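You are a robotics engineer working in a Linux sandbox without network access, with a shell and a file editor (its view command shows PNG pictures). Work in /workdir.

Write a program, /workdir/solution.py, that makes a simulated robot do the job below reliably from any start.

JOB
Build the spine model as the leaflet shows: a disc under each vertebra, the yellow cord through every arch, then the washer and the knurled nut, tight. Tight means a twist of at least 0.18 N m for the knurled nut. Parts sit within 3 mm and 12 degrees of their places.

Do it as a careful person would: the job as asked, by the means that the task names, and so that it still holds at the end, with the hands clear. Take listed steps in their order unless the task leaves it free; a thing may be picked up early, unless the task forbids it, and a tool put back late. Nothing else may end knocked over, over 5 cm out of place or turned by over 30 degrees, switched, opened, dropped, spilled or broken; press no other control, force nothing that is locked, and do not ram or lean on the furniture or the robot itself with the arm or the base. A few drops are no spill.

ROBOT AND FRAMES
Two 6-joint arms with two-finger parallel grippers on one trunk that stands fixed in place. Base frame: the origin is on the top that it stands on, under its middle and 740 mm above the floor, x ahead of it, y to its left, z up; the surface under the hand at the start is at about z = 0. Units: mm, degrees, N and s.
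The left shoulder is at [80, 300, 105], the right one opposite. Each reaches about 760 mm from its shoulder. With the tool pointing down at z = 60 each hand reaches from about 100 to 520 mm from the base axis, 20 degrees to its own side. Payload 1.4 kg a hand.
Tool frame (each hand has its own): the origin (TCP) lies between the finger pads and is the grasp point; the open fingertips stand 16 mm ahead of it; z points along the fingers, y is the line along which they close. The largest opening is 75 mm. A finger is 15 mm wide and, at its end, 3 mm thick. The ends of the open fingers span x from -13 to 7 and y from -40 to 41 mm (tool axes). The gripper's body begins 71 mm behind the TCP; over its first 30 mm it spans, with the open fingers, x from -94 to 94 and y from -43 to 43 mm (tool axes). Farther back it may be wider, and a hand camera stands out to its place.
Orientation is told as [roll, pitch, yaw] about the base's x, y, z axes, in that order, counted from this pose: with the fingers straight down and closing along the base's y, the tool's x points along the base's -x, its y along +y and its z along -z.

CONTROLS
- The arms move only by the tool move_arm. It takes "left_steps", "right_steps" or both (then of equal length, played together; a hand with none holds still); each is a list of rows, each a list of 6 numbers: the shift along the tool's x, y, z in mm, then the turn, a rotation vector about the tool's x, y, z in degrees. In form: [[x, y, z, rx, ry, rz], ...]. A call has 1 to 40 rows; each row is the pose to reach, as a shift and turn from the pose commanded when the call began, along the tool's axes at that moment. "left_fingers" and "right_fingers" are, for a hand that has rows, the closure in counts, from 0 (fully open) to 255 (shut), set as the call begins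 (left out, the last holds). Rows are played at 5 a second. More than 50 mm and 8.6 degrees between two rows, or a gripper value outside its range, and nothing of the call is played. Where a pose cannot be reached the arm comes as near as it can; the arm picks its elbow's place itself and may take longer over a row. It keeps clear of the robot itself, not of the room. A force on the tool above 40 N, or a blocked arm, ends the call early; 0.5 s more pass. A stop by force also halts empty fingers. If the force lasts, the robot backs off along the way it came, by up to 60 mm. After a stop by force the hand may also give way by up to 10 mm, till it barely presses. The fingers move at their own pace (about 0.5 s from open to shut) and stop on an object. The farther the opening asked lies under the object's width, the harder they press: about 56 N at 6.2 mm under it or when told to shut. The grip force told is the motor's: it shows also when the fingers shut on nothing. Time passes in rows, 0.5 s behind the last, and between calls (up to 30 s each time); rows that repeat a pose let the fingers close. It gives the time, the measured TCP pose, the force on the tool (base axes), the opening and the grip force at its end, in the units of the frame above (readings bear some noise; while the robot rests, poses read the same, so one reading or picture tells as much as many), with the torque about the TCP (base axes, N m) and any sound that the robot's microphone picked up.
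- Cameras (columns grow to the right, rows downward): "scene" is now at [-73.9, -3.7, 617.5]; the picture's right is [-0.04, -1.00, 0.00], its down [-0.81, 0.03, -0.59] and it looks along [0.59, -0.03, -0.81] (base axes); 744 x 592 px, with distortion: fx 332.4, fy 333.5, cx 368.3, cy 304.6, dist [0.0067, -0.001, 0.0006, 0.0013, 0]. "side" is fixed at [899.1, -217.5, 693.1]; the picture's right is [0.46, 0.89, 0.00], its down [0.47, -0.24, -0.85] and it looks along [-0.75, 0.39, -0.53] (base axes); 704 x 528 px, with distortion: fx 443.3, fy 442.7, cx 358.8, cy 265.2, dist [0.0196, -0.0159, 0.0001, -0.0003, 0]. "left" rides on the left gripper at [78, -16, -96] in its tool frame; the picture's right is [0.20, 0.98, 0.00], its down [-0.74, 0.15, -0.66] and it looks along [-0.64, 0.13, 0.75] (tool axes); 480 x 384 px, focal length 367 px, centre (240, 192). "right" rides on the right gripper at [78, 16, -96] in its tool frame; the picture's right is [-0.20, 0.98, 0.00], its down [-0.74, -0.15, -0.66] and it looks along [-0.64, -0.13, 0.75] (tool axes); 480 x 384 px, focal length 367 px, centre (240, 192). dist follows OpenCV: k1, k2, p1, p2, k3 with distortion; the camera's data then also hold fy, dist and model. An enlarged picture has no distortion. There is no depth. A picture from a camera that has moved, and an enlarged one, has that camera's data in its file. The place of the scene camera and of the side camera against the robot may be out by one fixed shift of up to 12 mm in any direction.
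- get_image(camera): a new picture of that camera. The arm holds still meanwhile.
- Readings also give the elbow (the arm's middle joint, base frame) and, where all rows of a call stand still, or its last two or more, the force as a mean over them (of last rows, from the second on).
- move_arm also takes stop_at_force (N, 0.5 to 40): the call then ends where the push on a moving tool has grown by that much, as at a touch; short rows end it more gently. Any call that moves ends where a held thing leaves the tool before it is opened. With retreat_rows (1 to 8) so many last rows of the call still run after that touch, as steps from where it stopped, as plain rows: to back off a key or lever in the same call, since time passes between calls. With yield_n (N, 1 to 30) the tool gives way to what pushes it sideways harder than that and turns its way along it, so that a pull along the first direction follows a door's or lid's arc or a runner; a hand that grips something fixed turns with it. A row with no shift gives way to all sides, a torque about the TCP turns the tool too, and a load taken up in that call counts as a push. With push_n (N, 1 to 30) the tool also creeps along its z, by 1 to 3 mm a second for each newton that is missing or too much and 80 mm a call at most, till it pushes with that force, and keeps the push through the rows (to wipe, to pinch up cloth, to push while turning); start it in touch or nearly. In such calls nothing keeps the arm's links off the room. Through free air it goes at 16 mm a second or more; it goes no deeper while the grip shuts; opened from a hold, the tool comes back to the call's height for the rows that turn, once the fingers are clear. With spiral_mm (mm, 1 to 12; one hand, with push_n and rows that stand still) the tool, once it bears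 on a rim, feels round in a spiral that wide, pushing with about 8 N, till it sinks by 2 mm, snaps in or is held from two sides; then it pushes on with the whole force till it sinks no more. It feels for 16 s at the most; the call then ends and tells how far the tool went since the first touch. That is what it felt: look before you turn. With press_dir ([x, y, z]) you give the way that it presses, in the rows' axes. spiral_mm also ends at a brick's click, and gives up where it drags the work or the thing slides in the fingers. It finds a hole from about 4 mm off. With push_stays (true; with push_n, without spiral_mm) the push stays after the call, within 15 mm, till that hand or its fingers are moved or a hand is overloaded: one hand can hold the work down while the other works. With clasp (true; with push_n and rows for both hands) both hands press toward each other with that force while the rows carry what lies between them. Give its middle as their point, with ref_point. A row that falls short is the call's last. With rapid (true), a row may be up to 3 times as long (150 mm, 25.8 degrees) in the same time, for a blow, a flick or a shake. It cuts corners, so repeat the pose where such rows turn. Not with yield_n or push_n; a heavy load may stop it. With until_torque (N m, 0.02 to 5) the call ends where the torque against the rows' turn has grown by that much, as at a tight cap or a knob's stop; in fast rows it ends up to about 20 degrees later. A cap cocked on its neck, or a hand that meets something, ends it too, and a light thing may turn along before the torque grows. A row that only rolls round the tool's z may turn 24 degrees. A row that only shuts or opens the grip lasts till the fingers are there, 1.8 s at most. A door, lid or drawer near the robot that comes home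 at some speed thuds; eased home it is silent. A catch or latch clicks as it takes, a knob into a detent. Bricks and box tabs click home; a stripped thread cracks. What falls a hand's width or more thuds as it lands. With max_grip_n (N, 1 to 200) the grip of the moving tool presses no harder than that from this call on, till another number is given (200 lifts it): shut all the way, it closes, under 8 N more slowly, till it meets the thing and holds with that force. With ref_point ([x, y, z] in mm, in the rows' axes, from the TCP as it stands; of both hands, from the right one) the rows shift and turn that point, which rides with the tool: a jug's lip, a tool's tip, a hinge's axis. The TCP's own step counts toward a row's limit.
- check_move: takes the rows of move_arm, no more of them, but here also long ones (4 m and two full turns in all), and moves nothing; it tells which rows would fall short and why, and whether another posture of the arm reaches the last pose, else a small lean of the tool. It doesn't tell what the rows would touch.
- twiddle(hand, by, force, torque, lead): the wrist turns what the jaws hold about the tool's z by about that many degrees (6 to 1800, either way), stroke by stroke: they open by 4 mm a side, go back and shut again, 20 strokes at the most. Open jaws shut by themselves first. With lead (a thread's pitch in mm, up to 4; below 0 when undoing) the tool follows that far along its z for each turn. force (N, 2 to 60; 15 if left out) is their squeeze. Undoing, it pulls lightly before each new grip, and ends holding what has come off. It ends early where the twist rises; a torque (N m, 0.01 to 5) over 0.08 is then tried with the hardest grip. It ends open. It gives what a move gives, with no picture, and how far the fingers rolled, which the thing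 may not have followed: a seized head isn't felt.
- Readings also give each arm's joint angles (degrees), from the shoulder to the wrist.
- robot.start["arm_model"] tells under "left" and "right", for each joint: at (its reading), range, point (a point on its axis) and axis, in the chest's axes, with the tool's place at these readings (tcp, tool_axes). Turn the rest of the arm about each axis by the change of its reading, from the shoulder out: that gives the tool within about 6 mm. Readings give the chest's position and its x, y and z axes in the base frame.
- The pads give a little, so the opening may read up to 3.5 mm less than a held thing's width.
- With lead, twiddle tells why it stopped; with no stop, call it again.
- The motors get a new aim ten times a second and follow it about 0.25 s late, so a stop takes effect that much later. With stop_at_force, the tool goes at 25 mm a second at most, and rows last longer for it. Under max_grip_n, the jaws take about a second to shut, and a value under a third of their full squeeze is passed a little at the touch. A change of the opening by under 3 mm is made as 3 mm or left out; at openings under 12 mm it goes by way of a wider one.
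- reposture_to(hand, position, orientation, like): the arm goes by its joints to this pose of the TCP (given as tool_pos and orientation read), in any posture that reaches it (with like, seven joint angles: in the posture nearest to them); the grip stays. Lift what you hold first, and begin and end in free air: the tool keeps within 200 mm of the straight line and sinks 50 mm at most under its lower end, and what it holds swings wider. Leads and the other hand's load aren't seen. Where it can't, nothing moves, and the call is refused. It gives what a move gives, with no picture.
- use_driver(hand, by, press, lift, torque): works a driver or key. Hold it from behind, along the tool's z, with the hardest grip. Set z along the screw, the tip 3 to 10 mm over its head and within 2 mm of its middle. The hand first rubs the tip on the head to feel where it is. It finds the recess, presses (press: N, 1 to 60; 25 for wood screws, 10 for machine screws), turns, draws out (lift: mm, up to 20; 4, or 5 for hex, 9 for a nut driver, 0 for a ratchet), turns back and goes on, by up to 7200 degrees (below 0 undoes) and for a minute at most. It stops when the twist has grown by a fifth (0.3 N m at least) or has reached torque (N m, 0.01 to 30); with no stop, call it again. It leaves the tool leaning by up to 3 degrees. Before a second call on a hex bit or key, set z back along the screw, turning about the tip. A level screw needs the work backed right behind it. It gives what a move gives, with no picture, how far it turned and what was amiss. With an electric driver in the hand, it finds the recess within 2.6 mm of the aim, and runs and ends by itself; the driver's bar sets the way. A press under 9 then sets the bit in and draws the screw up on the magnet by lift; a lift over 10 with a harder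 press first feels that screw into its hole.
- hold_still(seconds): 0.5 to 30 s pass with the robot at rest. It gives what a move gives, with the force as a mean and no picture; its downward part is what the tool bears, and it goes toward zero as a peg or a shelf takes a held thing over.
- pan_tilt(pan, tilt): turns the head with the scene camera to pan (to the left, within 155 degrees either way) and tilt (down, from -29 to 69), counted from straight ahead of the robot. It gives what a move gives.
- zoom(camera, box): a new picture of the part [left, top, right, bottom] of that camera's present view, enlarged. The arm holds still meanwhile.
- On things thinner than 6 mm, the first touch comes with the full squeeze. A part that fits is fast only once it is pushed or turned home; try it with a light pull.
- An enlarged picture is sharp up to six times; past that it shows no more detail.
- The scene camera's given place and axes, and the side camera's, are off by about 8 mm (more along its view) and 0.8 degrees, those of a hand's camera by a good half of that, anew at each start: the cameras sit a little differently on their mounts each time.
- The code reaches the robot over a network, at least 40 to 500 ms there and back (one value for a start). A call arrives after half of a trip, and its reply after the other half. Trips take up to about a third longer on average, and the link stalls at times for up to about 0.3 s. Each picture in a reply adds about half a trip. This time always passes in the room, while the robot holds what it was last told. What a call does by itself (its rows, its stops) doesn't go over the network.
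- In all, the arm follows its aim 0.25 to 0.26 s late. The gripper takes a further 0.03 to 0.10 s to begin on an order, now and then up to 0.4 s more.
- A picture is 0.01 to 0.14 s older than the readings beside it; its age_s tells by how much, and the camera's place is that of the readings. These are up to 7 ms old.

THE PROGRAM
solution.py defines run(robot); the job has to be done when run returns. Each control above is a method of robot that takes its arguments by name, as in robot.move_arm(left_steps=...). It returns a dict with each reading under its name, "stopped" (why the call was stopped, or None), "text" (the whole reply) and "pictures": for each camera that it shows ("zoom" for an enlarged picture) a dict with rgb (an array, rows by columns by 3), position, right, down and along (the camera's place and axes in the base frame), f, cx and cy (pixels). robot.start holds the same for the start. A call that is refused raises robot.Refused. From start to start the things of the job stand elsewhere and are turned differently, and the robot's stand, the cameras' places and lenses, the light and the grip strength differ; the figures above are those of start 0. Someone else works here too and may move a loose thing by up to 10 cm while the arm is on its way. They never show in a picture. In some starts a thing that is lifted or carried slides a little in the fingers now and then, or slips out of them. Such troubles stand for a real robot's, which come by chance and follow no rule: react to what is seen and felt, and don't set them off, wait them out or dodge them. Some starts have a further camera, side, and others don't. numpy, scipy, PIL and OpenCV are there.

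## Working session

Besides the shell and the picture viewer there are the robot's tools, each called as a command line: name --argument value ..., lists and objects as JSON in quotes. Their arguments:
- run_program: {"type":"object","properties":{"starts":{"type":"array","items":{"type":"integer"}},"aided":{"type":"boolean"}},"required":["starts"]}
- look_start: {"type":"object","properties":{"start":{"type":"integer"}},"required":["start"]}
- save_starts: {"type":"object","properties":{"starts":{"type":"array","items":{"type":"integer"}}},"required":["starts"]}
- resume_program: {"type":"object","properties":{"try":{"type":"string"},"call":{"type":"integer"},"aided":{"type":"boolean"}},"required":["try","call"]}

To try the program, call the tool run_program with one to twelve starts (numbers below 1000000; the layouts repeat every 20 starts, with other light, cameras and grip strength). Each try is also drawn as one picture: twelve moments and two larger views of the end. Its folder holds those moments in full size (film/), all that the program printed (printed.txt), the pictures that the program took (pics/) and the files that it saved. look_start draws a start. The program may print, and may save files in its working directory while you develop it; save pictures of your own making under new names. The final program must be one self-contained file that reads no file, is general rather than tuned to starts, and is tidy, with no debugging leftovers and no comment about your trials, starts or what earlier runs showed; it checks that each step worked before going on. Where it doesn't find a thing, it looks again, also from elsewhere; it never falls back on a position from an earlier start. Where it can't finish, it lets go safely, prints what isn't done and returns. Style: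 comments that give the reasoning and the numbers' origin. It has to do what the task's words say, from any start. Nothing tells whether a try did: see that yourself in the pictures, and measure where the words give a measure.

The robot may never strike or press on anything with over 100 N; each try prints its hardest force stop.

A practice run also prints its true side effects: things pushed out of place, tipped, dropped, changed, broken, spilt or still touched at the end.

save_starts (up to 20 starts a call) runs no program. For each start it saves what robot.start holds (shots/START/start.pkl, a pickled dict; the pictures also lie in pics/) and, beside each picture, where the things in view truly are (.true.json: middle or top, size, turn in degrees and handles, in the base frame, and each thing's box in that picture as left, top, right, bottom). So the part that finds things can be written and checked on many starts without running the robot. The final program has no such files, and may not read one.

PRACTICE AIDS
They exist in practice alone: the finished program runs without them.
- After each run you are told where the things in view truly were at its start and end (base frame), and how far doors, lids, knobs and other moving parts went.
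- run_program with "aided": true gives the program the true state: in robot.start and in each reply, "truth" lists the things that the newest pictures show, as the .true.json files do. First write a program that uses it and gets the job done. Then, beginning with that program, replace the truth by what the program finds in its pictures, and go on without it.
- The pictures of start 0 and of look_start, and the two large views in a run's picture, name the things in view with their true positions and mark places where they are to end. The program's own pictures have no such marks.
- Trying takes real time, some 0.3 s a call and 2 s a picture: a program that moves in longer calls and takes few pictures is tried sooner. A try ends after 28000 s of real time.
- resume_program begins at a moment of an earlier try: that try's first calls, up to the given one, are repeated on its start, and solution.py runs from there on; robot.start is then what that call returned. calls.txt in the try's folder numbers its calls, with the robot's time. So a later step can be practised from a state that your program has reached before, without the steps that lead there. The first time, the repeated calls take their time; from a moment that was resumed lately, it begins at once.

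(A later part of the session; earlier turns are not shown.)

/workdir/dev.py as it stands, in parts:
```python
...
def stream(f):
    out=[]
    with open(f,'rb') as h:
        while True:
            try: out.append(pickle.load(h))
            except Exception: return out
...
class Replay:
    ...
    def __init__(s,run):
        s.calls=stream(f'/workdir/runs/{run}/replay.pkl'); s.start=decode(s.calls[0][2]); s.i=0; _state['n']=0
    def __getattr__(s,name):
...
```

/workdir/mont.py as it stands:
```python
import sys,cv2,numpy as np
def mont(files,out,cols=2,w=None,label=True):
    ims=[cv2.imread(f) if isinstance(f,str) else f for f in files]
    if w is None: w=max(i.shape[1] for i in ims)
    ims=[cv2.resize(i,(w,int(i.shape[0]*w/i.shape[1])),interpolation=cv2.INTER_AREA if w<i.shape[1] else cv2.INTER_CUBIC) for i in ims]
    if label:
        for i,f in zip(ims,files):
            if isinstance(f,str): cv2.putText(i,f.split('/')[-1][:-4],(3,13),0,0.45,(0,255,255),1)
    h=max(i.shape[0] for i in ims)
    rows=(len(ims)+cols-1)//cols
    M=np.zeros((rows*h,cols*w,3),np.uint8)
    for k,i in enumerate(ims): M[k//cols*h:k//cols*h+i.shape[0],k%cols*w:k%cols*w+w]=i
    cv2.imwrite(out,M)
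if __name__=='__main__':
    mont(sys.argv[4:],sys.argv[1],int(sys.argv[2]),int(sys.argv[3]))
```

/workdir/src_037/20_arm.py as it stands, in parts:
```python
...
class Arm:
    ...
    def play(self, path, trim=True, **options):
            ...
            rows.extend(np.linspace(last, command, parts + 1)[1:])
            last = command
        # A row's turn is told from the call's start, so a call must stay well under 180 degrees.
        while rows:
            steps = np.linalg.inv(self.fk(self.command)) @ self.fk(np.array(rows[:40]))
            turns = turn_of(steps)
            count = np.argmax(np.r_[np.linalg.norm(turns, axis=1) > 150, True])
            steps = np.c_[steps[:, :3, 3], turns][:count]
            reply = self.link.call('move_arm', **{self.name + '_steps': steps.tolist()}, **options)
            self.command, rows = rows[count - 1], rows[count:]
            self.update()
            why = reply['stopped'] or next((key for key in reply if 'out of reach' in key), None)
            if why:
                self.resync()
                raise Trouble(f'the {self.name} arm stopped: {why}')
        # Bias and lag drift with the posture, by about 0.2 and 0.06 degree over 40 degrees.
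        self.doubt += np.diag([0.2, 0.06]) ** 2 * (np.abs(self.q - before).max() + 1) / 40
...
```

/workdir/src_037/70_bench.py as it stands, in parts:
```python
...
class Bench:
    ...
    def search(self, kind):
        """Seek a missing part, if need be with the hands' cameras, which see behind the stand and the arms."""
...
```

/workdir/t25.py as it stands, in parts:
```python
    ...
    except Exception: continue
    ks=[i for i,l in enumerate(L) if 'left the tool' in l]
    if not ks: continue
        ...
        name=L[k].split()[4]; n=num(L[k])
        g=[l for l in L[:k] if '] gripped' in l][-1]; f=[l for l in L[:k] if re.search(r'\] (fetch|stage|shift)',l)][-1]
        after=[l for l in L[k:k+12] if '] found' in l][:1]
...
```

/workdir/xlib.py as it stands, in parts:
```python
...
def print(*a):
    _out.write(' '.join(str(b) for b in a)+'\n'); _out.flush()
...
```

run_program --starts '[1,3,5,6,7,12,22,48,51,55,58,59]' --aided true

```text
start 1: the program ran to its end; ended at 800 s after 432 calls; force stops 0; side effects: none; picture: runs/038_start1/film.png
truly, at the start (base frame, mm): spine stand middle [349.0, -18.0, 129.0], turned -85.0 degrees; spinal disc middle [281.0, 96.0, 14.0], turned -85.0 degrees; purple vertebra middle [477.0, -218.0, 22.0], turned -75.0 degrees; spinal disc middle [376.0, 210.0, 14.0], turned -85.0 degrees; blue vertebra middle [412.0, 108.0, 22.0], turned -95.0 degrees; spinal disc middle [452.0, 207.0, 14.0], turned -85.0 degrees; green vertebra middle [273.0, -156.0, 22.0], turned 176.0 degrees; spinal disc middle [289.0, -289.0, 14.0], turned 172.0 degrees; orange vertebra middle [248.0, 187.0, 22.0], turned 20.0 degrees; spinal disc middle [368.0, -249.0, 14.0], turned -85.0 degrees; red vertebra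 middle [420.0, -137.0, 22.0], turned -91.0 degrees; thick washer middle [475.0, 69.0, 12.0], turned -85.0 degrees; knurled nut middle [502.0, -103.0, 18.0], turned -77.0 degrees; muscle stimulator middle [375.0, -382.0, 59.0], turned 5.0 degrees; blue shorts middle [517.0, 439.0, 33.0], its own corners (two of the hem, then the upper outer ends) [[568.0, 435.0, 1.0], [551.0, 553.0, 1.0], [442.0, 556.0, 5.0], [430.0, 405.0, 3.0]], the middle of its top edge [491.0, 515.0, 1.0], 19% lying open; green lead middle [513.0, -458.0, 13.0]
truly, at the end (base frame, mm): spine stand middle [349.0, -18.0, 129.0], turned -85.0 degrees; spinal disc middle [281.0, 96.0, 14.0], turned -85.0 degrees; purple vertebra middle [462.0, -75.0, 22.0], turned -75.0 degrees; spinal disc middle [376.0, 210.0, 14.0], turned -85.0 degrees; blue vertebra middle [240.0, -7.0, 22.0], turned -48.0 degrees; spinal disc middle [452.0, 207.0, 14.0], turned -85.0 degrees; green vertebra middle [273.0, -156.0, 22.0], turned 176.0 degrees; spinal disc middle [289.0, -289.0, 14.0], turned 172.0 degrees; orange vertebra middle [248.0, 187.0, 22.0], turned 20.0 degrees; spinal disc middle [368.0, -249.0, 14.0], turned -85.0 degrees; red vertebra middle [416.0, -136.0, 22.0], turned -78.0 degrees; thick washer middle [316.0, 17.0, 28.0], turned 58.0 degrees; knurled nut middle [302.0, -24.0, 34.0], turned 178.0 degrees; green plug middle [285.0, -479.0, 17.0], turned 96.0 degrees; yellow plug middle [288.0, -510.0, 17.0], turned 96.0 degrees; black plug middle [291.0, -541.0, 17.0], turned 99.0 degrees

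start 3: the program ran to its end; ended at 565 s after 302 calls; force stops 0; side effects: none; picture: runs/038_start3/film.png
truly, at the start (base frame, mm): spine stand middle [294.0, 6.0, 129.0], turned -82.0 degrees; spinal disc middle [267.0, 107.0, 14.0], turned 101.0 degrees; purple vertebra middle [431.0, -187.0, 22.0], turned -72.0 degrees; spinal disc middle [311.0, 236.0, 14.0], turned -82.0 degrees; blue vertebra middle [351.0, 136.0, 22.0], turned -92.0 degrees; spinal disc middle [434.0, 169.0, 14.0], turned 12.0 degrees; green vertebra middle [263.0, -139.0, 22.0], turned -77.0 degrees; spinal disc middle [235.0, -239.0, 14.0], turned -82.0 degrees; orange vertebra middle [215.0, 206.0, 22.0], turned -90.0 degrees; spinal disc middle [324.0, -224.0, 14.0], turned -82.0 degrees; red vertebra middle [370.0, -109.0, 22.0], turned -88.0 degrees; thick washer middle [415.0, 99.0, 12.0], turned -82.0 degrees; knurled nut middle [435.0, -40.0, 18.0], turned -82.0 degrees; muscle stimulator middle [330.0, -374.0, 59.0], turned 6.0 degrees; blue shorts middle [455.0, 449.0, 33.0], its own corners (two of the hem, then the upper outer ends) [[507.0, 446.0, 1.0], [487.0, 564.0, 1.0], [378.0, 565.0, 5.0], [369.0, 414.0, 3.0]], the middle of its top edge [429.0, 525.0, 1.0], 19% lying open; green lead middle [468.0, -447.0, 13.0]
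truly, at the end (base frame, mm): spine stand middle [294.0, 6.0, 129.0], turned -82.0 degrees; spinal disc middle [267.0, 107.0, 14.0], turned 101.0 degrees; purple vertebra middle [417.0, -37.0, 22.0], turned -86.0 degrees; spinal disc middle [311.0, 236.0, 14.0], turned -82.0 degrees; blue vertebra middle [351.0, 136.0, 22.0], turned -91.0 degrees; spinal disc middle [434.0, 169.0, 14.0], turned 12.0 degrees; green vertebra middle [263.0, -139.0, 22.0], turned -77.0 degrees; spinal disc middle [235.0, -239.0, 14.0], turned -82.0 degrees; orange vertebra middle [215.0, 206.0, 22.0], turned -90.0 degrees; spinal disc middle [324.0, -224.0, 14.0], turned -82.0 degrees; red vertebra middle [32.0, 105.0, 12.0], turned -83.0 degrees; thick washer middle [82.0, 13.0, 2.0], turned -86.0 degrees; knurled nut middle [181.0, -1.0, 18.0], turned -104.0 degrees; green plug middle [241.0, -473.0, 17.0], turned 97.0 degrees; yellow plug middle [245.0, -504.0, 17.0], turned 97.0 degrees; black plug middle [248.0, -534.0, 17.0], turned 100.0 degrees

start 5: the program ran to its end; ended at 545 s after 269 calls; force stops 0; side effects: none; picture: runs/038_start5/film.png
truly, at the start (base frame, mm): spine stand middle [279.0, 3.0, 129.0], turned -90.0 degrees; spinal disc middle [222.0, 123.0, 14.0], turned -90.0 degrees; purple vertebra middle [398.0, -231.0, 22.0], turned 80.0 degrees; spinal disc middle [327.0, 228.0, 14.0], turned -90.0 degrees; blue vertebra middle [353.0, 124.0, 22.0], turned -100.0 degrees; spinal disc middle [396.0, 254.0, 14.0], turned -44.0 degrees; green vertebra middle [229.0, -136.0, 22.0], turned -85.0 degrees; spinal disc middle [210.0, -238.0, 14.0], turned -106.0 degrees; orange vertebra middle [228.0, 212.0, 22.0], turned -98.0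 degrees; spinal disc middle [277.0, -229.0, 14.0], turned -90.0 degrees; red vertebra middle [339.0, -121.0, 22.0], turned -96.0 degrees; thick washer middle [412.0, 78.0, 12.0], turned -90.0 degrees; knurled nut middle [439.0, -109.0, 18.0], turned -96.0 degrees; muscle stimulator middle [289.0, -390.0, 59.0], turned 1.0 degrees; blue shorts middle [491.0, 418.0, 33.0], its own corners (two of the hem, then the upper outer ends) [[542.0, 410.0, 1.0], [534.0, 530.0, 1.0], [425.0, 541.0, 5.0], [402.0, 391.0, 3.0]], the middle of its top edge [472.0, 496.0, 1.0], 19% lying open; suction unit middle [549.0, -386.0, 59.0], turned 1.0 degrees
truly, at the end (base frame, mm): spine stand middle [279.0, 3.0, 129.0], turned -90.0 degrees; spinal disc middle [222.0, 123.0, 14.0], turned -90.0 degrees; purple vertebra middle [69.0, 60.0, 12.0], turned -165.0 degrees; spinal disc middle [327.0, 228.0, 14.0], turned -90.0 degrees; blue vertebra middle [389.0, 129.0, 22.0], turned -100.0 degrees; spinal disc middle [396.0, 254.0, 14.0], turned -44.0 degrees; green vertebra middle [227.0, -141.0, 22.0], turned -99.0 degrees; spinal disc middle [210.0, -238.0, 14.0], turned -106.0 degrees; orange vertebra middle [228.0, 212.0, 22.0], turned -98.0 degrees; spinal disc middle [277.0, -229.0, 14.0], turned -90.0 degrees; red vertebra middle [246.0, -65.0, 35.0], turned -48.0 degrees; thick washer middle [182.0, 51.0, 12.0], turned 102.0 degrees; knurled nut middle [389.0, -205.0, 18.0], turned 73.0 degrees; green plug middle [192.0, -480.0, 17.0], turned 91.0 degrees; yellow plug middle [192.0, -511.0, 17.0], turned 91.0 degrees; black plug middle [193.0, -542.0, 17.0], turned 95.0 degrees

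start 6: the program ran to its end; ended at 404 s after 235 calls; force stops 0; side effects: none; picture: runs/038_start6/film.png
truly, at the start (base frame, mm): spine stand middle [345.0, 2.0, 129.0], turned -89.0 degrees; spinal disc middle [312.0, 121.0, 14.0], turned 40.0 degrees; purple vertebra middle [459.0, -205.0, 22.0], turned -79.0 degrees; spinal disc middle [391.0, 268.0, 14.0], turned 24.0 degrees; blue vertebra middle [416.0, 125.0, 22.0], turned -99.0 degrees; spinal disc middle [545.0, 266.0, 4.0], turned 7.0 degrees; green vertebra middle [298.0, -138.0, 22.0], turned -84.0 degrees; spinal disc middle [269.0, -229.0, 14.0], turned -90.0 degrees; orange vertebra middle [290.0, 210.0, 22.0], turned -97.0 degrees; spinal disc middle [344.0, -265.0, 14.0], turned -61.0 degrees; red vertebra middle [407.0, -121.0, 22.0], turned -95.0 degrees; thick washer middle [472.0, 203.0, 12.0], turned -80.0 degrees; knurled nut middle [513.0, -110.0, 18.0], turned 23.0 degrees; muscle stimulator middle [360.0, -366.0, 59.0], turned 2.0 degrees; green lead middle [492.0, -451.0, 13.0]; electrotherapy board middle [493.0, -453.0, 5.0], turned 2.0 degrees
truly, at the end (base frame, mm): spine stand middle [345.0, 2.0, 129.0], turned -89.0 degrees; spinal disc middle [312.0, 121.0, 14.0], turned 40.0 degrees; purple vertebra middle [451.0, -204.0, 22.0], turned 47.0 degrees; spinal disc middle [391.0, 268.0, 14.0], turned 24.0 degrees; blue vertebra middle [416.0, 125.0, 22.0], turned -99.0 degrees; spinal disc middle [545.0, 266.0, 4.0], turned 7.0 degrees; green vertebra middle [276.0, -20.0, 29.0], turned -84.0 degrees; spinal disc middle [269.0, -229.0, 14.0], turned -90.0 degrees; orange vertebra middle [261.0, 201.0, 22.0], turned -96.0 degrees; spinal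 disc middle [344.0, -265.0, 14.0], turned -61.0 degrees; red vertebra middle [405.0, -120.0, 22.0], turned -89.0 degrees; thick washer middle [374.0, -77.0, 12.0], turned 138.0 degrees; knurled nut middle [550.0, -34.0, 14.0], turned 9.0 degrees; yellow plug middle [265.0, -488.0, 17.0], turned 92.0 degrees; black plug middle [265.0, -519.0, 17.0], turned 95.0 degrees; green plug middle [264.0, -457.0, 17.0], turned 92.0 degrees

start 7: the program ran to its end; ended at 686 s after 340 calls; force stops 0; side effects: none; picture: runs/038_start7/film.png
truly, at the start (base frame, mm): spine stand middle [323.0, 6.0, 129.0], turned -89.0 degrees; spinal disc middle [264.0, 125.0, 14.0], turned -89.0 degrees; purple vertebra middle [436.0, -202.0, 22.0], turned -79.0 degrees; spinal disc middle [367.0, 232.0, 14.0], turned -89.0 degrees; blue vertebra middle [395.0, 128.0, 22.0], turned -99.0 degrees; spinal disc middle [496.0, 272.0, 11.0], turned 47.0 degrees; green vertebra middle [275.0, -134.0, 22.0], turned -84.0 degrees; spinal disc middle [247.0, -261.0, 14.0], turned 175.0 degrees; orange vertebra middle [268.0, 214.0, 22.0], turned -97.0 degrees; spinal disc middle [326.0, -255.0, 14.0], turned 58.0 degrees; red vertebra middle [385.0, -117.0, 22.0], turned -95.0 degrees; thick washer middle [485.0, 199.0, 12.0], turned 174.0 degrees; knurled nut middle [467.0, 0.0, 18.0], turned 130.0 degrees; muscle stimulator middle [327.0, -372.0, 59.0], turned 1.0 degrees; blue shorts middle [522.0, 438.0, 33.0], its own corners (two of the hem, then the upper outer ends) [[573.0, 431.0, 1.0], [564.0, 550.0, 1.0], [455.0, 560.0, 5.0], [433.0, 410.0, 3.0]], the middle of its top edge [502.0, 516.0, 1.0], 19% lying open; electrotherapy board middle [459.0, -458.0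, 5.0], turned 1.0 degrees
truly, at the end (base frame, mm): spine stand middle [323.0, 6.0, 129.0], turned -89.0 degrees; spinal disc middle [264.0, 125.0, 14.0], turned -89.0 degrees; purple vertebra middle [281.0, -153.0, 37.0], turned 140.0 degrees; spinal disc middle [367.0, 233.0, 14.0], turned -91.0 degrees; blue vertebra middle [358.0, 178.0, 22.0], turned 115.0 degrees; spinal disc middle [496.0, 272.0, 10.0], turned 46.0 degrees; green vertebra middle [276.0, -136.0, 21.0], turned -105.0 degrees; spinal disc middle [247.0, -261.0, 14.0], turned 175.0 degrees; orange vertebra middle [269.0, 214.0, 22.0], turned -97.0 degrees; spinal disc middle [326.0, -255.0, 14.0], turned 58.0 degrees; red vertebra middle [385.0, -121.0, 22.0], turned -105.0 degrees; thick washer middle [354.0, 5.0, 28.0], turned -151.0 degrees; knurled nut middle [272.0, -29.0, 34.0], turned -49.0 degrees; yellow plug middle [231.0, -493.0, 17.0], turned 92.0 degrees; green plug middle [230.0, -462.0, 17.0], turned 92.0 degrees; black plug middle [232.0, -524.0, 17.0], turned 95.0 degrees

start 12: the program ran to its end; ended at 602 s after 261 calls; force stops 0; side effects: none; picture: runs/038_start12/film.png
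truly, at the start (base frame, mm): spine stand middle [338.0, 45.0, 129.0], turned -84.0 degrees; spinal disc middle [254.0, 154.0, 14.0], turned 58.0 degrees; purple vertebra middle [468.0, -153.0, 22.0], turned -74.0 degrees; spinal disc middle [362.0, 273.0, 14.0], turned -84.0 degrees; blue vertebra middle [399.0, 172.0, 22.0], turned -94.0 degrees; spinal disc middle [484.0, 339.0, 9.0], turned -48.0 degrees; green vertebra middle [302.0, -100.0, 22.0], turned -79.0 degrees; spinal disc middle [271.0, -199.0, 14.0], turned -84.0 degrees; orange vertebra middle [265.0, 246.0, 22.0], turned -92.0 degrees; spinal disc middle [360.0, -186.0, 14.0], turned -84.0 degrees; red vertebra middle [410.0, -73.0, 22.0], turned -90.0 degrees; thick washer middle [462.0, 133.0, 12.0], turned -84.0 degrees; knurled nut middle [483.0, 84.0, 18.0], turned 162.0 degrees; muscle stimulator middle [369.0, -319.0, 59.0], turned 6.0 degrees; green lead middle [507.0, -393.0, 13.0]; electrotherapy board middle [508.0, -395.0, 5.0], turned 6.0 degrees
truly, at the end (base frame, mm): spine stand middle [338.0, 45.0, 129.0], turned -84.0 degrees; spinal disc middle [254.0, 154.0, 14.0], turned 58.0 degrees; purple vertebra middle [468.0, -153.0, 22.0], turned -74.0 degrees; spinal disc middle [362.0, 273.0, 14.0], turned -84.0 degrees; blue vertebra middle [370.0, 234.0, 24.0], turned 103.0 degrees; spinal disc middle [485.0, 339.0, 9.0], turned -49.0 degrees; green vertebra middle [195.0, 75.0, 16.0], turned -60.0 degrees; spinal disc middle [271.0, -199.0, 14.0], turned -84.0 degrees; orange vertebra middle [265.0, 246.0, 22.0], turned -92.0 degrees; spinal disc middle [360.0, -186.0, 14.0], turned -84.0 degrees; red vertebra middle [410.0, -73.0, 22.0], turned -90.0 degrees; thick washer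 middle [200.0, 171.0, 22.0], turned 133.0 degrees; knurled nut middle [352.0, 194.0, 21.0], turned -100.0 degrees; black plug middle [286.0, -479.0, 17.0], turned 100.0 degrees; yellow plug middle [283.0, -448.0, 17.0], turned 96.0 degrees; red plug middle [290.0, -510.0, 17.0], turned 97.0 degrees

start 22: the program ran to its end; ended at 502 s after 292 calls; force stops 0; side effects: none; picture: runs/038_start22/film.png
truly, at the start (base frame, mm): spine stand middle [315.0, 14.0, 129.0], turned -88.0 degrees; spinal disc middle [253.0, 131.0, 14.0], turned -88.0 degrees; purple vertebra middle [433.0, -192.0, 22.0], turned -78.0 degrees; spinal disc middle [353.0, 241.0, 14.0], turned -88.0 degrees; blue vertebra middle [384.0, 137.0, 22.0], turned -98.0 degrees; spinal disc middle [469.0, 290.0, 13.0], turned 131.0 degrees; green vertebra middle [270.0, -128.0, 22.0], turned -83.0 degrees; spinal disc middle [233.0, -225.0, 14.0], turned -88.0 degrees; orange vertebra middle [267.0, 243.0, 22.0], turned 178.0 degrees; spinal disc middle [293.0, -222.0, 14.0], turned 1.0 degrees; red vertebra middle [380.0, -108.0, 22.0], turned -94.0 degrees; thick washer middle [467.0, 180.0, 12.0], turned -17.0 degrees; knurled nut middle [482.0, -32.0, 18.0], turned -76.0 degrees; muscle stimulator middle [324.0, -351.0, 59.0], turned 2.0 degrees; electrotherapy board middle [457.0, -436.0, 5.0], turned 2.0 degrees; suction unit middle [583.0, -340.0, 59.0], turned 2.0 degrees
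truly, at the end (base frame, mm): spine stand middle [315.0, 14.0, 129.0], turned -88.0 degrees; spinal disc middle [253.0, 131.0, 14.0], turned -88.0 degrees; purple vertebra middle [433.0, -192.0, 22.0], turned -78.0 degrees; spinal disc middle [353.0, 241.0, 14.0], turned -88.0 degrees; blue vertebra middle [189.0, 70.0, 22.0], turned 85.0 degrees; spinal disc middle [469.0, 291.0, 12.0], turned 132.0 degrees; green vertebra middle [135.0, 30.0, 12.0], turned -33.0 degrees; spinal disc middle [233.0, -225.0, 14.0], turned -88.0 degrees; orange vertebra middle [267.0, 243.0, 22.0], turned 178.0 degrees; spinal disc middle [293.0, -222.0, 14.0], turned 1.0 degrees; red vertebra middle [380.0, -108.0, 22.0], turned -94.0 degrees; thick washer middle [243.0, 62.0, 21.0], turned 138.0 degrees; knurled nut middle [512.0, -127.0, 13.0], turned -88.0 degrees; yellow plug middle [230.0, -475.0, 17.0], turned 93.0 degrees; black plug middle [231.0, -505.0, 17.0], turned 96.0 degrees; red plug middle [233.0, -536.0, 17.0], turned 93.0 degrees

start 48: the program ran to its end; ended at 439 s after 253 calls; force stops 0; side effects: none; picture: runs/038_start48/film.png
truly, at the start (base frame, mm): spine stand middle [348.0, 6.0, 129.0], turned -87.0 degrees; spinal disc middle [262.0, 105.0, 14.0], turned -2.0 degrees; purple vertebra middle [469.0, -198.0, 22.0], turned -77.0 degrees; spinal disc middle [386.0, 247.0, 14.0], turned 90.0 degrees; blue vertebra middle [415.0, 131.0, 22.0], turned -97.0 degrees; spinal disc middle [458.0, 244.0, 14.0], turned 170.0 degrees; green vertebra middle [305.0, -136.0, 22.0], turned -82.0 degrees; spinal disc middle [269.0, -234.0, 14.0], turned -87.0 degrees; orange vertebra middle [283.0, 221.0, 22.0], turned 25.0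 degrees; spinal disc middle [359.0, -226.0, 14.0], turned -87.0 degrees; red vertebra middle [414.0, -115.0, 22.0], turned -93.0 degrees; thick washer middle [495.0, 158.0, 12.0], turned -22.0 degrees; knurled nut middle [484.0, 44.0, 18.0], turned 128.0 degrees; muscle stimulator middle [356.0, -352.0, 59.0], turned 2.0 degrees; green lead middle [488.0, -436.0, 13.0]; electrotherapy board middle [488.0, -438.0, 5.0], turned 2.0 degrees
truly, at the end (base frame, mm): spine stand middle [348.0, 6.0, 129.0], turned -86.0 degrees; spinal disc middle [219.0, 123.0, 14.0], turned 38.0 degrees; purple vertebra middle [469.0, -198.0, 22.0], turned -77.0 degrees; spinal disc middle [386.0, 247.0, 14.0], turned 90.0 degrees; blue vertebra middle [304.0, -74.0, 28.0], turned -84.0 degrees; spinal disc middle [458.0, 244.0, 14.0], turned 170.0 degrees; green vertebra middle [307.0, -139.0, 21.0], turned -81.0 degrees; spinal disc middle [269.0, -234.0, 14.0], turned -87.0 degrees; orange vertebra middle [283.0, 221.0, 22.0], turned 25.0 degrees; spinal disc middle [359.0, -226.0, 14.0], turned -87.0 degrees; red vertebra middle [189.0, -179.0, 31.0], turned -113.0 degrees; thick washer middle [349.0, 177.0, 12.0], turned 157.0 degrees; knurled nut middle [335.0, 91.0, 23.0], turned 69.0 degrees; yellow plug middle [261.0, -474.0, 17.0], turned 92.0 degrees; black plug middle [262.0, -505.0, 17.0], turned 96.0 degrees; green plug middle [260.0, -443.0, 17.0], turned 92.0 degrees

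start 51: the program ran to its end; ended at 665 s after 328 calls; force stops 0; side effects: none; picture: runs/038_start51/film.png
truly, at the start (base frame, mm): spine stand middle [284.0, -9.0, 129.0], turned -86.0 degrees; spinal disc middle [219.0, 107.0, 14.0], turned -86.0 degrees; purple vertebra middle [406.0, -211.0, 22.0], turned -76.0 degrees; spinal disc middle [317.0, 219.0, 14.0], turned -86.0 degrees; blue vertebra middle [350.0, 116.0, 22.0], turned -96.0 degrees; spinal disc middle [414.0, 278.0, 11.0], turned 154.0 degrees; green vertebra middle [216.0, -154.0, 22.0], turned 88.0 degrees; spinal disc middle [207.0, -249.0, 14.0], turned -86.0 degrees; orange vertebra middle [198.0, 201.0, 22.0], turned -31.0 degrees; spinal disc middle [313.0, -213.0, 14.0], turned -175.0 degrees; red vertebra middle [351.0, -129.0, 22.0], turned -92.0 degrees; thick washer middle [411.0, 75.0, 12.0], turned -86.0 degrees; knurled nut middle [447.0, -84.0, 18.0], turned 109.0 degrees; muscle stimulator middle [300.0, -373.0, 59.0], turned 4.0 degrees; suction unit middle [560.0, -356.0, 59.0], turned 4.0 degrees; blue shorts middle [463.0, 444.0, 33.0], its own corners (two of the hem, then the upper outer ends) [[515.0, 439.0, 1.0], [500.0, 557.0, 1.0], [391.0, 563.0, 5.0], [376.0, 412.0, 3.0]], the middle of its top edge [440.0, 521.0, 1.0], 19% lying open
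truly, at the end (base frame, mm): spine stand middle [284.0, -9.0, 129.0], turned -86.0 degrees; spinal disc middle [215.0, 107.0, 14.0], turned -85.0 degrees; purple vertebra middle [407.0, -70.0, 22.0], turned -18.0 degrees; spinal disc middle [317.0, 219.0, 14.0], turned -86.0 degrees; blue vertebra middle [351.0, 118.0, 21.0], turned -98.0 degrees; spinal disc middle [414.0, 278.0, 11.0], turned 154.0 degrees; green vertebra middle [401.0, 103.0, 25.0], turned 153.0 degrees; spinal disc middle [207.0, -249.0, 14.0], turned -86.0 degrees; orange vertebra middle [198.0, 201.0, 22.0], turned -31.0 degrees; spinal disc middle [313.0, -213.0, 14.0], turned -175.0 degrees; red vertebra middle [346.0, -138.0, 22.0], turned -121.0 degrees; thick washer middle [-5.0, 164.0, 2.0], turned 175.0 degrees; knurled nut middle [473.0, -112.0, 8.0], turned 106.0 degrees; yellow plug middle [210.0, -499.0, 17.0], turned 94.0 degrees; green plug middle [208.0, -468.0, 17.0], turned 94.0 degrees; black plug middle [212.0, -529.0, 17.0], turned 98.0 degrees

start 55: the program ran to its end; ended at 457 s after 244 calls; force stops 0; side effects: none; picture: runs/038_start55/film.png
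truly, at the start (base frame, mm): spine stand middle [323.0, -12.0, 129.0], turned -95.0 degrees; spinal disc middle [271.0, 126.0, 14.0], turned -127.0 degrees; purple vertebra middle [413.0, -232.0, 22.0], turned -85.0 degrees; spinal disc middle [399.0, 231.0, 14.0], turned 31.0 degrees; blue vertebra middle [373.0, 122.0, 22.0], turned 177.0 degrees; spinal disc middle [550.0, 206.0, 4.0], turned -179.0 degrees; green vertebra middle [260.0, -147.0, 22.0], turned -90.0 degrees; spinal disc middle [205.0, -261.0, 14.0], turned 122.0 degrees; orange vertebra middle [299.0, 257.0, 22.0], turned -19.0 degrees; spinal disc middle [281.0, -272.0, 14.0], turned 105.0 degrees; red vertebra middle [371.0, -142.0, 22.0], turned -101.0 degrees; thick washer middle [491.0, 84.0, 12.0], turned 38.0 degrees; knurled nut middle [453.0, -126.0, 18.0], turned 164.0 degrees; muscle stimulator middle [275.0, -391.0, 59.0], turned -6.0 degrees; suction unit middle [534.0, -420.0, 59.0], turned -6.0 degrees; blue shorts middle [579.0, 384.0, 33.0], its own corners (two of the hem, then the upper outer ends) [[629.0, 370.0, 1.0], [636.0, 489.0, 1.0], [530.0, 514.0, 5.0], [488.0, 369.0, 3.0]], the middle of its top edge [570.0, 464.0, 1.0], 19% lying open
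truly, at the end (base frame, mm): spine stand middle [323.0, -12.0, 129.0], turned -95.0 degrees; spinal disc middle [271.0, 126.0, 14.0], turned -127.0 degrees; purple vertebra middle [277.0, -110.0, 55.0], turned -16.0 degrees; spinal disc middle [399.0, 231.0, 14.0], turned 31.0 degrees; blue vertebra middle [373.0, 122.0, 22.0], turned 177.0 degrees; spinal disc middle [550.0, 206.0, 4.0], turned -179.0 degrees; green vertebra middle [254.0, -145.0, 22.0], turned -71.0 degrees; spinal disc middle [205.0, -261.0, 14.0], turned 122.0 degrees; orange vertebra middle [299.0, 257.0, 22.0], turned -19.0 degrees; spinal disc middle [281.0, -272.0, 14.0], turned 105.0 degrees; red vertebra middle [396.0, 19.0, 38.0], turned -66.0 degrees; thick washer middle [402.0, -5.0, 22.0], turned 84.0 degrees; knurled nut middle [402.0, -56.0, 18.0], turned -25.0 degrees; muscle stimulator middle [275.0, -391.0, 59.0], turned -6.0 degrees; green plug middle [167.0, -468.0, 17.0], turned 84.0 degrees; yellow plug middle [164.0, -499.0, 17.0], turned 84.0 degrees

start 58: the program ran to its end; ended at 772 s after 467 calls; force stops 0; side effects: none; picture: runs/038_start58/film.png
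truly, at the start (base frame, mm): spine stand middle [360.0, 63.0, 129.0], turned -97.0 degrees; spinal disc middle [317.0, 188.0, 14.0], turned -97.0 degrees; purple vertebra middle [469.0, -185.0, 22.0], turned 172.0 degrees; spinal disc middle [434.0, 281.0, 14.0], turned -97.0 degrees; blue vertebra middle [448.0, 174.0, 22.0], turned -107.0 degrees; spinal disc middle [532.0, 289.0, 14.0], turned 36.0 degrees; green vertebra middle [294.0, -70.0, 22.0], turned -92.0 degrees; spinal disc middle [242.0, -160.0, 14.0], turned -97.0 degrees; orange vertebra middle [331.0, 292.0, 22.0], turned -104.0 degrees; spinal disc middle [313.0, -162.0, 14.0], turned 92.0 degrees; red vertebra middle [405.0, -68.0, 22.0], turned -103.0 degrees; thick washer middle [501.0, 122.0, 12.0], turned -97.0 degrees; knurled nut middle [487.0, 41.0, 18.0], turned 177.0 degrees; muscle stimulator middle [312.0, -299.0, 59.0], turned -6.0 degrees; green lead middle [431.0, -401.0, 13.0]; electrotherapy board middle [430.0, -403.0, 5.0], turned -7.0 degrees
truly, at the end (base frame, mm): spine stand middle [360.0, 63.0, 129.0], turned -97.0 degrees; spinal disc middle [317.0, 188.0, 14.0], turned -97.0 degrees; purple vertebra middle [408.0, -182.0, 22.0], turned 76.0 degrees; spinal disc middle [434.0, 281.0, 14.0], turned -97.0 degrees; blue vertebra middle [448.0, 174.0, 22.0], turned -107.0 degrees; spinal disc middle [532.0, 289.0, 14.0], turned 36.0 degrees; green vertebra middle [319.0, -34.0, 27.0], turned -3.0 degrees; spinal disc middle [242.0, -160.0, 14.0], turned -97.0 degrees; orange vertebra middle [331.0, 292.0, 22.0], turned -104.0 degrees; spinal disc middle [313.0, -162.0, 14.0], turned 92.0 degrees; red vertebra middle [406.0, -69.0, 22.0], turned -102.0 degrees; thick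 washer middle [366.0, -15.0, 19.0], turned 41.0 degrees; knurled nut middle [459.0, 53.0, 18.0], turned 58.0 degrees; blue plug middle [189.0, -499.0, 17.0], turned 86.0 degrees; red plug middle [193.0, -468.0, 17.0], turned 84.0 degrees; black plug middle [196.0, -437.0, 17.0], turned 87.0 degrees

start 59: the program ran to its end; ended at 419 s after 246 calls; force stops 0; side effects: none; picture: runs/038_start59/film.png
truly, at the start (base frame, mm): spine stand middle [317.0, -35.0, 129.0], turned -86.0 degrees; spinal disc middle [278.0, 83.0, 14.0], turned -84.0 degrees; purple vertebra middle [442.0, -237.0, 22.0], turned -76.0 degrees; spinal disc middle [348.0, 193.0, 14.0], turned -86.0 degrees; blue vertebra middle [382.0, 90.0, 22.0], turned -96.0 degrees; spinal disc middle [446.0, 212.0, 14.0], turned 3.0 degrees; green vertebra middle [277.0, -179.0, 22.0], turned -81.0 degrees; spinal disc middle [262.0, -280.0, 14.0], turned 150.0 degrees; orange vertebra middle [240.0, 211.0, 22.0], turned 102.0 degrees; spinal disc middle [332.0, -267.0, 14.0], turned -86.0 degrees; red vertebra middle [386.0, -155.0, 22.0], turned -92.0 degrees; thick washer middle [467.0, 124.0, 12.0], turned 2.0 degrees; knurled nut middle [479.0, -97.0, 18.0], turned -26.0 degrees; muscle stimulator middle [351.0, -411.0, 59.0], turned 3.0 degrees; blue shorts middle [522.0, 404.0, 33.0], its own corners (two of the hem, then the upper outer ends) [[573.0, 398.0, 1.0], [560.0, 517.0, 1.0], [451.0, 524.0, 5.0], [434.0, 373.0, 3.0]], the middle of its top edge [499.0, 481.0, 1.0], 19% lying open; green lead middle [486.0, -492.0, 13.0]
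truly, at the end (base frame, mm): spine stand middle [317.0, -35.0, 129.0], turned -86.0 degrees; spinal disc middle [278.0, 83.0, 14.0], turned -84.0 degrees; purple vertebra middle [442.0, -237.0, 22.0], turned -76.0 degrees; spinal disc middle [348.0, 192.0, 14.0], turned -86.0 degrees; blue vertebra middle [381.0, 92.0, 22.0], turned -88.0 degrees; spinal disc middle [446.0, 212.0, 14.0], turned 3.0 degrees; green vertebra middle [230.0, -8.0, 25.0], turned -6.0 degrees; spinal disc middle [262.0, -280.0, 14.0], turned 150.0 degrees; orange vertebra middle [240.0, 211.0, 22.0], turned 102.0 degrees; spinal disc middle [332.0, -267.0, 14.0], turned -86.0 degrees; red vertebra middle [360.0, -146.0, 22.0], turned 121.0 degrees; thick washer middle [93.0, -23.0, 12.0], turned -133.0 degrees; knurled nut middle [374.0, -119.0, 23.0], turned -15.0 degrees; green plug middle [257.0, -505.0, 17.0], turned 94.0 degrees; yellow plug middle [259.0, -536.0, 17.0], turned 94.0 degrees; black plug middle [261.0, -567.0, 17.0], turned 97.0 degrees
```

```bash
cd /workdir; for r in runs/038_*; do echo "== ${r:9}"; grep -E "DROP|LOST|Traceback|STOP" $r/out.txt | sed -E 's/ vertebra//; s/array//g; s/\.0//g; s/\.//g; s/ +/ /g; s/ [0-9]+s\]/]/; s/DROP //; s/[(),]//g; s/\[\[/[/g' | cut -c1-130; done
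```

```text
== start1
[89] blue [351 52 223] [431 99 22] -68 0] [401 83 10] 21 0]
[108] nut [417 -40 215] [473 -65 18] 85 0] [464 -72 10] 0 0]
[171] washer [312 34 368] [283 50 12] 60 0] [271 46 22] 0 0]
[203] blue [309 25 358] [260 -3 30] -42 159] [274 15 31] -127 28]
[222] nut [308 -54 362] [302 -24 34] 178 0] []
[269] washer [350 38 216] [353 85 12] 64 180] [349 81 10] 0 0]
[287] purple [ 407 -150 173] [496 -151 25] -75 20] [ 458 -163 18] 17 21]
[392] LOST nut no nut is to be seen [302 -24 34] 178 0]
[412] washer [300 29 356] [316 17 28] 58 180] [314 13 22] 0 0]
[431] purple [428 -91 175] [462 -75 22] -75 0] [418 -87 22] 15 0]
== start12
[88] blue [333 112 269] [370 233 24] 103 176] []
[107] nut [369 72 321] [352 195 21] -100 49] []
[127] washer [312 79 355] [200 171 22] 133 90] []
[221] LOST nut no nut is to be seen [352 194 21] -100 49]
[240] green [289 -22 378] [146 51 12] -59 0] [136 40 0] 32 0]
[259] green [178 63 152] [195 75 16] -60 6] [186 64 0] 30 0]
== start22
[89] blue [313 99 243] [187 92 39] 174 90] []
[109] nut [390 2 254] [462 4 18] -94 0] [464 21 10] 0 0]
[129] washer [411 92 189] [413 76 12] -42 0] [412 92 10] 0 0]
[148] nut [389 24 241] [506 -129 9] -30 10] []
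[167] washer [346 129 279] [356 116 12] -44 0] [353 129 10] 0 0]
[185] green [305 -37 273] [150 -85 15] 79 9] [180 -87 10] 171 0]
[237] nut [460 -46 129] [512 -127 13] -88 53] [ 521 -107 2] 0 18]
[257] washer [269 89 326] [242 63 21] 144 54] [244 72 10] 0 0]
[291] green [245 1 314] [135 30 12] -33 0] []
== start3
[82] red [243 -62 346] [31 102 12] -90 180] []
[102] nut [258 -36 372] [181 -1 18] -104 180] [175 1 2] 1 15]
[159] washer [264 40 348] [82 13 2] -86 180] []
[262] LOST washer no washer is to be seen [82 13 2] -86 180]
[282] purple [ 390 -148 124] [422 -145 22] -75 0] [ 391 -148 10] 15 0]
[301] purple [358 -64 188] [417 -37 22] -86 0] [374 -35 22] 5 0]
== start48
[88] red [365 -74 181] [424 -85 22] -54 0] [ 402 -110 10] 34 0]
[107] nut [318 31 376] [334 90 23] 69 90] [326 91 14] 7 36]
[126] washer [432 45 209] [424 59 12] 177 180] [420 48 22] 0 0]
[145] red [320 -39 353] [189 -179 31] -113 90] []
[200] LOST washer the fingers did not close on the washer [349 177 12] 157 180]
[218] blue [315 66 341] [325 91 35] -98 18] [311 88 15] -11 18]
[252] blue [ 266 -101 344] [304 -74 28] -84 9] [275 -81 22] 5 0]
== start5
[80] red [287 -65 223] [309 -72 32] -90 40] [290 -59 23] 5 39]
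[99] nut [398 -41 160] [461 24 8] 116 0] [455 39 10] 0 0]
[119] washer [256 46 358] [267 96 12] -1 0] [269 103 10] 0 0]
[152] red [243 -50 347] [243 -64 38] -46 28] [231 -68 19] 40 30]
[172] nut [330 -28 269] [361 -191 18] 71 0] [ 374 -180 10] 0 0]
[192] washer [210 74 352] [271 113 12] 68 180] [273 121 10] 0 0]
[228] purple [254 13 358] [69 60 12] -165 180] []
[247] nut [345 -62 229] [389 -205 18] 73 0] [ 402 -193 10] 0 0]
[267] washer [224 70 280] [182 51 12] 102 180] [186 55 10] 0 0]
== start51
[80] purple [ 353 -131 186] [429 -98 28] -78 9] [ 399 -119 13] 10 10]
[139] LOST nut the fingers did not close on the nut [476 -108 12] 116 55]
[160] washer [280 30 327] [304 90 12] 22 0] [305 78 10] 0 0]
[193] purple [295 -79 295] [407 -70 22] -18 0] [ 393 -111 10] 70 0]
[242] washer [229 47 210] [281 127 12] 158 180] [283 117 10] 0 0]
[277] green [362 115 148] [399 129 33] 22 28] [405 87 21] 109 29]
[295] washer [219 56 315] [-5 164 2] 175 0] []
[327] green [270 48 333] [401 103 25] 153 5] [418 111 10] -120 0]
== start55
[86] purple [ 378 -100 227] [407 -80 27] -76 28] [387 -92 20] 17 27]
[106] nut [379 -53 238] [390 -55 37] -33 66] [403 -73 12] 0 22]
[125] washer [402 7 230] [402 -5 22] 84 90] []
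[159] purple [303 -53 346] [273 -110 55] 2 90] []
[190] red [278 -81 341] [239 -13 25] -23 6] [237 -42 10] 64 0]
[242] red [369 20 230] [396 19 38] -66 0] [384 2 22] 23 0]
== start58
[258] LOST purple not within reach [408 -182 22] 76 0]
[294] nut [413 41 225] [459 54 18] 56 180] [455 57 10] 0 0]
[314] washer [425 82 224] [509 85 12] -167 180] []
[341] washer [362 90 335] [463 -5 12] -89 0] [460 -1 10] 0 0]
[359] green [300 -33 182] [368 -45 34] -97 18] [344 -41 15] -5 18]
[378] washer [324 12 388] [363 -13 20] 62 45] []
[466] green [344 8 253] [319 -34 27] -3 163] [316 -0 30] -93 20]
== start59
[88] red [268 -81 341] [359 -146 22] 122 180] [ 330 -158 10] 30 0]
[107] nut [426 -63 159] [438 -65 18] -28 0] [429 -60 10] 0 0]
[126] washer [385 13 211] [396 30 12] 140 0] [378 33 22] 0 0]
[145] nut [ 338 -132 302] [374 -119 23] -15 90] []
[192] washer [278 5 358] [93 -23 12] -133 90] []
[225] green [ 217 -111 287] [145 16 14] 33 13] [152 -7 8] 120 16]
[245] green [210 -45 254] [230 -8 25] -6 6] [219 -34 10] 84 0]
== start6
[88] purple [ 422 -143 147] [451 -204 22] 47 180] []
[107] nut [419 -19 231] [550 -34 14] 9 90] []
[127] washer [449 134 143] [440 123 28] -133 5] [455 127 10] 0 0]
[160] washer [447 109 156] [448 102 12] -134 0] [449 101 10] 0 0]
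[180] green [264 -94 210] [294 -66 29] -70 10] [271 -74 13] 18 10]
[215] washer [369 -79 208] [374 -77 12] 138 0] [374 -77 10] 0 0]
[234] green [277 -47 359] [276 -20 29] -84 10] [252 -21 10] 4 0]
== start7
[85] blue [300 77 267] [357 178 22] 115 180] []
[104] nut [393 16 209] [519 -165 11] -38 42] [ 510 -154 3] 5 25]
[123] washer [411 91 186] [434 79 12] 135 0] [418 88 10] 0 0]
[157] nut [384 -20 216] [516 14 11] -100 42] []
[195] washer [349 51 243] [361 28 28] -160 180] [351 36 22] 0 0]
[214] purple [345 -29 266] [280 -154 38] 139 5] [ 300 -134 10] -129 0]
[277] nut [258 -29 262] [272 -29 34] -49 0] []
[310] LOST washer the washer is not where it was [354 5 28] -151 180]
[338] LOST purple the purple vertebra is not where it was [281 -153 37] 140 5]
```

```bash
cd /workdir && cat > t26.py <<'EOF'
from dev import *
import re,glob,sys
num=lambda l:int(l[1:].split()[0])
for d in sorted(glob.glob('runs/03[5-7]_*')):
    L=open(d+'/out.txt').read().splitlines()
    ks=[i for i,l in enumerate(L) if re.search(r'\] (fetch|stage|shift) '+sys.argv[1],l)]
    if not ks: continue
    calls=[c for c in stream(d+'/replay.pkl') if 'refused' not in c[2]]
    for k in ks:
        name=[w for w in L[k].split() if w in('left','right')][0]
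        nxt=next((i for i in range(k+1,len(L)) if re.search(r'\] (fetch|stage|shift) ',L[i])),len(L))
        g=[l for l in L[k:nxt] if '] gripped' in l]
        if not g: continue
        n=num(g[0]); out=any('left the tool' in l for l in L[k:nxt])
        if len(sys.argv)>2 and not out: continue
        print(d[7:],L[k].split()[2],name[0],' '.join('%.1f'%c[2][name+'_width'] for c in calls[n:n+11] if name+'_width' in c[2] and c[0]=='move_arm'),'F',calls[n][2][name+'_grasp_force'],g[0][g[0].rindex('['):],'OUT' if out else '')
EOF
python3 t26.py washer
```

```text
5_start61 fetch l 23.2 23.2 23.2 23.2 23.2 23.2 23.2 F 23.3 [ 1.91 -3.67  0.06] 
5_start62 fetch l 24.9 24.9 24.9 24.9 24.9 24.9 24.9 F 20.9 [1.51 0.61 0.28] 
5_start64 fetch l 22.8 22.8 22.8 22.8 22.8 22.8 22.8 F 23.8 [ 2.3  -1.13  1.87] 
5_start65 fetch l 22.9 22.9 0.9 0.9 0.9 0.9 F 21.6 [ 2.04 -1.82  1.72] OUT
5_start65 fetch l 22.9 22.9 22.9 22.9 22.9 22.9 22.9 F 21.6 [ 0.15  0.03 -0.26] 
5_start67 fetch l 23.5 23.5 23.5 23.5 23.5 23.5 23.5 F 25.0 [ 2.13 -1.81  1.85] 
5_start69 fetch l 24.8 24.8 24.8 24.5 24.5 24.5 24.5 F 21.3 [ 1.14 -2.02  0.6 ] 
5_start70 fetch l 24.8 24.8 24.8 24.8 24.8 24.8 24.8 F 21.5 [ 1.79 -0.9  -0.57] 
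5_start76 fetch l 22.9 22.9 22.9 22.9 22.9 22.9 22.9 F 21.2 [ 3.74 -0.06  1.42] 
5_start78 fetch l 23.2 23.2 23.2 23.2 23.2 23.2 23.2 F 20.7 [1.29 0.23 1.43] 
6_start80 fetch l 23.2 23.2 23.2 23.2 23.2 23.2 23.2 F 22.0 [ 0.78 -0.4   0.76] 
6_start83 fetch l 23.0 23.0 23.0 23.0 23.0 23.0 23.0 F 25.4 [ 0.41 -0.73  0.36] 
6_start85 fetch l 23.1 23.1 23.1 23.1 23.1 23.1 23.1 F 21.1 [ 0.22 -1.05  1.05] 
6_start86 fetch l 23.0 11.4 0.0 0.0 0.0 F 21.3 [ 2.44 -0.5   2.06] OUT
6_start86 fetch l 23.0 23.0 23.0 23.0 23.0 23.0 23.0 F 22.7 [ 1.98 -0.58 -0.66] 
6_start88 fetch l 23.1 23.1 23.1 23.1 23.1 23.1 23.1 F 22.5 [2.27 0.82 0.73] 
6_start91 fetch l 23.0 23.0 23.0 23.0 23.0 23.0 23.0 F 24.8 [ 1.96 -2.26 -1.06] 
6_start92 fetch l 23.1 23.1 23.1 23.1 23.1 23.1 23.1 F 21.9 [ 1.6  -1.09  0.05] 
6_start94 fetch l 23.2 23.2 23.2 23.2 23.2 23.2 23.2 F 21.8 [-0.9   1.05 -0.56] 
6_start95 fetch l 0.0 40.0 40.0 40.0 40.0 F 39.0 [ 3.58 -1.4   3.28] 
6_start95 fetch l 0.0 40.0 40.0 40.0 40.0 F 20.6 [ 1.06 -0.49  0.37] 
6_start95 fetch l 23.2 23.2 23.2 23.2 23.2 23.2 23.2 F 24.8 [ 0.37  0.03 -3.81] 
6_start97 fetch l 23.2 23.2 23.2 23.2 23.2 23.2 23.2 F 22.1 [5.08 1.06 0.55] 
6_start99 fetch l 22.9 22.9 22.9 22.9 22.9 22.9 22.9 F 24.3 [ 0.65 -1.2   1.01] 
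7_start100 fetch l 23.2 23.2 23.2 23.2 23.2 23.2 23.2 F 20.9 [2.88 0.85 1.1 ] 
7_start101 fetch l 23.2 23.2 23.2 23.2 23.2 23.2 23.2 F 24.1 [ 2.52 -0.74  0.81] 
7_start102 fetch l 23.2 23.2 23.2 4.9 0.0 0.0 0.0 F 26.6 [ 3.3  -2.57  2.63] OUT
7_start102 fetch l 23.0 23.0 23.0 23.0 23.0 23.0 23.0 F 26.0 [-1.09  0.95  1.13] 
7_start104 fetch l 23.2 23.2 23.2 23.2 23.2 23.2 23.2 F 24.0 [ 1.8  -0.67  0.69] 
7_start107 fetch l 23.5 23.4 23.4 23.4 23.4 23.4 23.4 F 23.3 [ 2.82 -3.89  1.17] 
7_start109 fetch l 23.1 23.1 23.1 23.1 23.1 23.1 23.1 F 26.7 [ 1.85 -1.66  1.56] 
7_start110 fetch l 24.8 24.8 24.8 24.8 24.8 24.8 24.8 F 20.4 [ 2.17 -0.75  0.92] 
7_start113 fetch l 22.9 22.9 22.9 22.9 22.9 22.9 22.9 F 25.3 [ 1.31 -0.06  1.28] 
7_start114 fetch l 25.1 6.8 0.0 0.0 0.0 F 22.5 [ 1.57 -0.21  0.8 ] OUT
7_start114 fetch l 23.2 23.2 23.2 23.2 23.2 23.2 23.2 F 22.2 [0.33 1.49 0.47] 
7_start116 fetch l 25.0 25.0 25.0 25.0 25.0 25.0 25.0 F 22.2 [ 0.6  -2.15  0.02] 
7_start117 fetch l 23.2 23.2 23.2 23.2 23.2 23.2 23.2 F 22.3 [ 1.86 -1.8   1.16] 
7_start118 fetch l 23.0 23.0 23.0 23.0 23.0 23.0 23.0 F 20.5 [3.18 0.75 0.27] 
```

```bash
cd /workdir && grep -vE "trim|\] cal|checkpoint|arrived" runs/038_start58/out.txt | awk -F'[[ ]' '$2>60 && $2<260' | grep -v found | cut -c1-190 | head -30
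```

```text
[68 115s] rod [347.63  66.55  10.03] cord [ 30.29  -3.66 215.57] -6.88
[69 115s] mat 0.73 [373.92  64.57  10.06] -6.40 [ 181.89   -4.14  -10.      0.   -303.      0.  ]
[69 115s] shift purple vertebra right 14.00 4.41 [ 0.  0. -1.] -150.00
[73 132s] look purple vertebra 0.58 [ 472.38 -153.77    9.85] [ 2.41  0.05 -0.12] 0.06 0.00
[77 138s] gripped 45.50 46.21 25.50 [-0.23 -2.06 -0.91]
[84 152s] shift purple vertebra right 14.00 9.50 [ 0.  0. -1.] 175.00
[87 158s] look purple vertebra 0.54 [ 411.81 -151.33   10.05] [ 1.27 -0.62 -0.01] 0.22 0.00
[91 165s] gripped 48.10 48.92 25.10 [-0.04  0.14 -0.4 ]
[98 176s] shift purple vertebra right 14.00 7.43 [-0.26 -0.   -0.97] -180.00
[101 181s] look purple vertebra 0.53 [ 436.19 -183.72    8.91] [ 0.93 -0.31 -1.15] -0.64 0.00
[105 187s] gripped 48.10 49.00 25.80 [-0.43 -0.96 -0.55]
[112 197s] shift purple vertebra right 14.00 9.83 [-0.5   0.   -0.87] -180.00
[115 203s] look purple vertebra 0.56 [ 412.61 -151.43    8.56] [ 1.56  0.78 -1.5 ] -1.07 0.00
[119 210s] gripped 48.10 49.00 25.80 [ 0.84  0.58 -0.38]
[126 221s] TROUBLE not within reach
[134 226s] base 0.80 [0.01 0.03 0.  ] 0.00
[134 226s] shift purple vertebra right 14.00 8.45 [-0.5  -0.   -0.87] -175.00
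[137 236s] look purple vertebra 0.60 [ 435.2  -183.45    8.08] [-1.46  0.01 -1.98] 0.70 0.00
[141 243s] gripped 47.60 48.92 24.90 [-0.15 -2.1   0.74]
[148 254s] shift purple vertebra right 14.00 8.95 [-0.5   0.   -0.87] -180.00
[151 260s] look purple vertebra 0.62 [ 410.19 -152.04    8.27] [-0.35 -0.83 -1.79] -2.87 0.00
[155 266s] gripped 48.10 49.00 25.40 [ 0.48 -0.62  0.57]
[162 277s] shift purple vertebra right 14.00 8.66 [-0.5  -0.   -0.87] -175.00
[165 283s] look purple vertebra 0.63 [ 436.9  -183.77    8.3 ] [-0.54 -0.48 -1.76] -0.64 0.00
[169 289s] gripped 47.80 48.92 25.90 [ 1.63 -0.51  0.52]
[176 301s] shift purple vertebra right 14.00 8.59 [-0.5   0.   -0.87] -180.00
[179 306s] look purple vertebra 0.61 [ 408.62 -152.31    8.44] [-2.14 -1.53 -1.62] -2.49 0.00
[183 313s] gripped 48.10 49.00 25.30 [ 1.11 -0.09  0.39]
[190 324s] TROUBLE not within reach
[197 329s] base 0.80 [0.07 0.04 0.  ] 0.00
```

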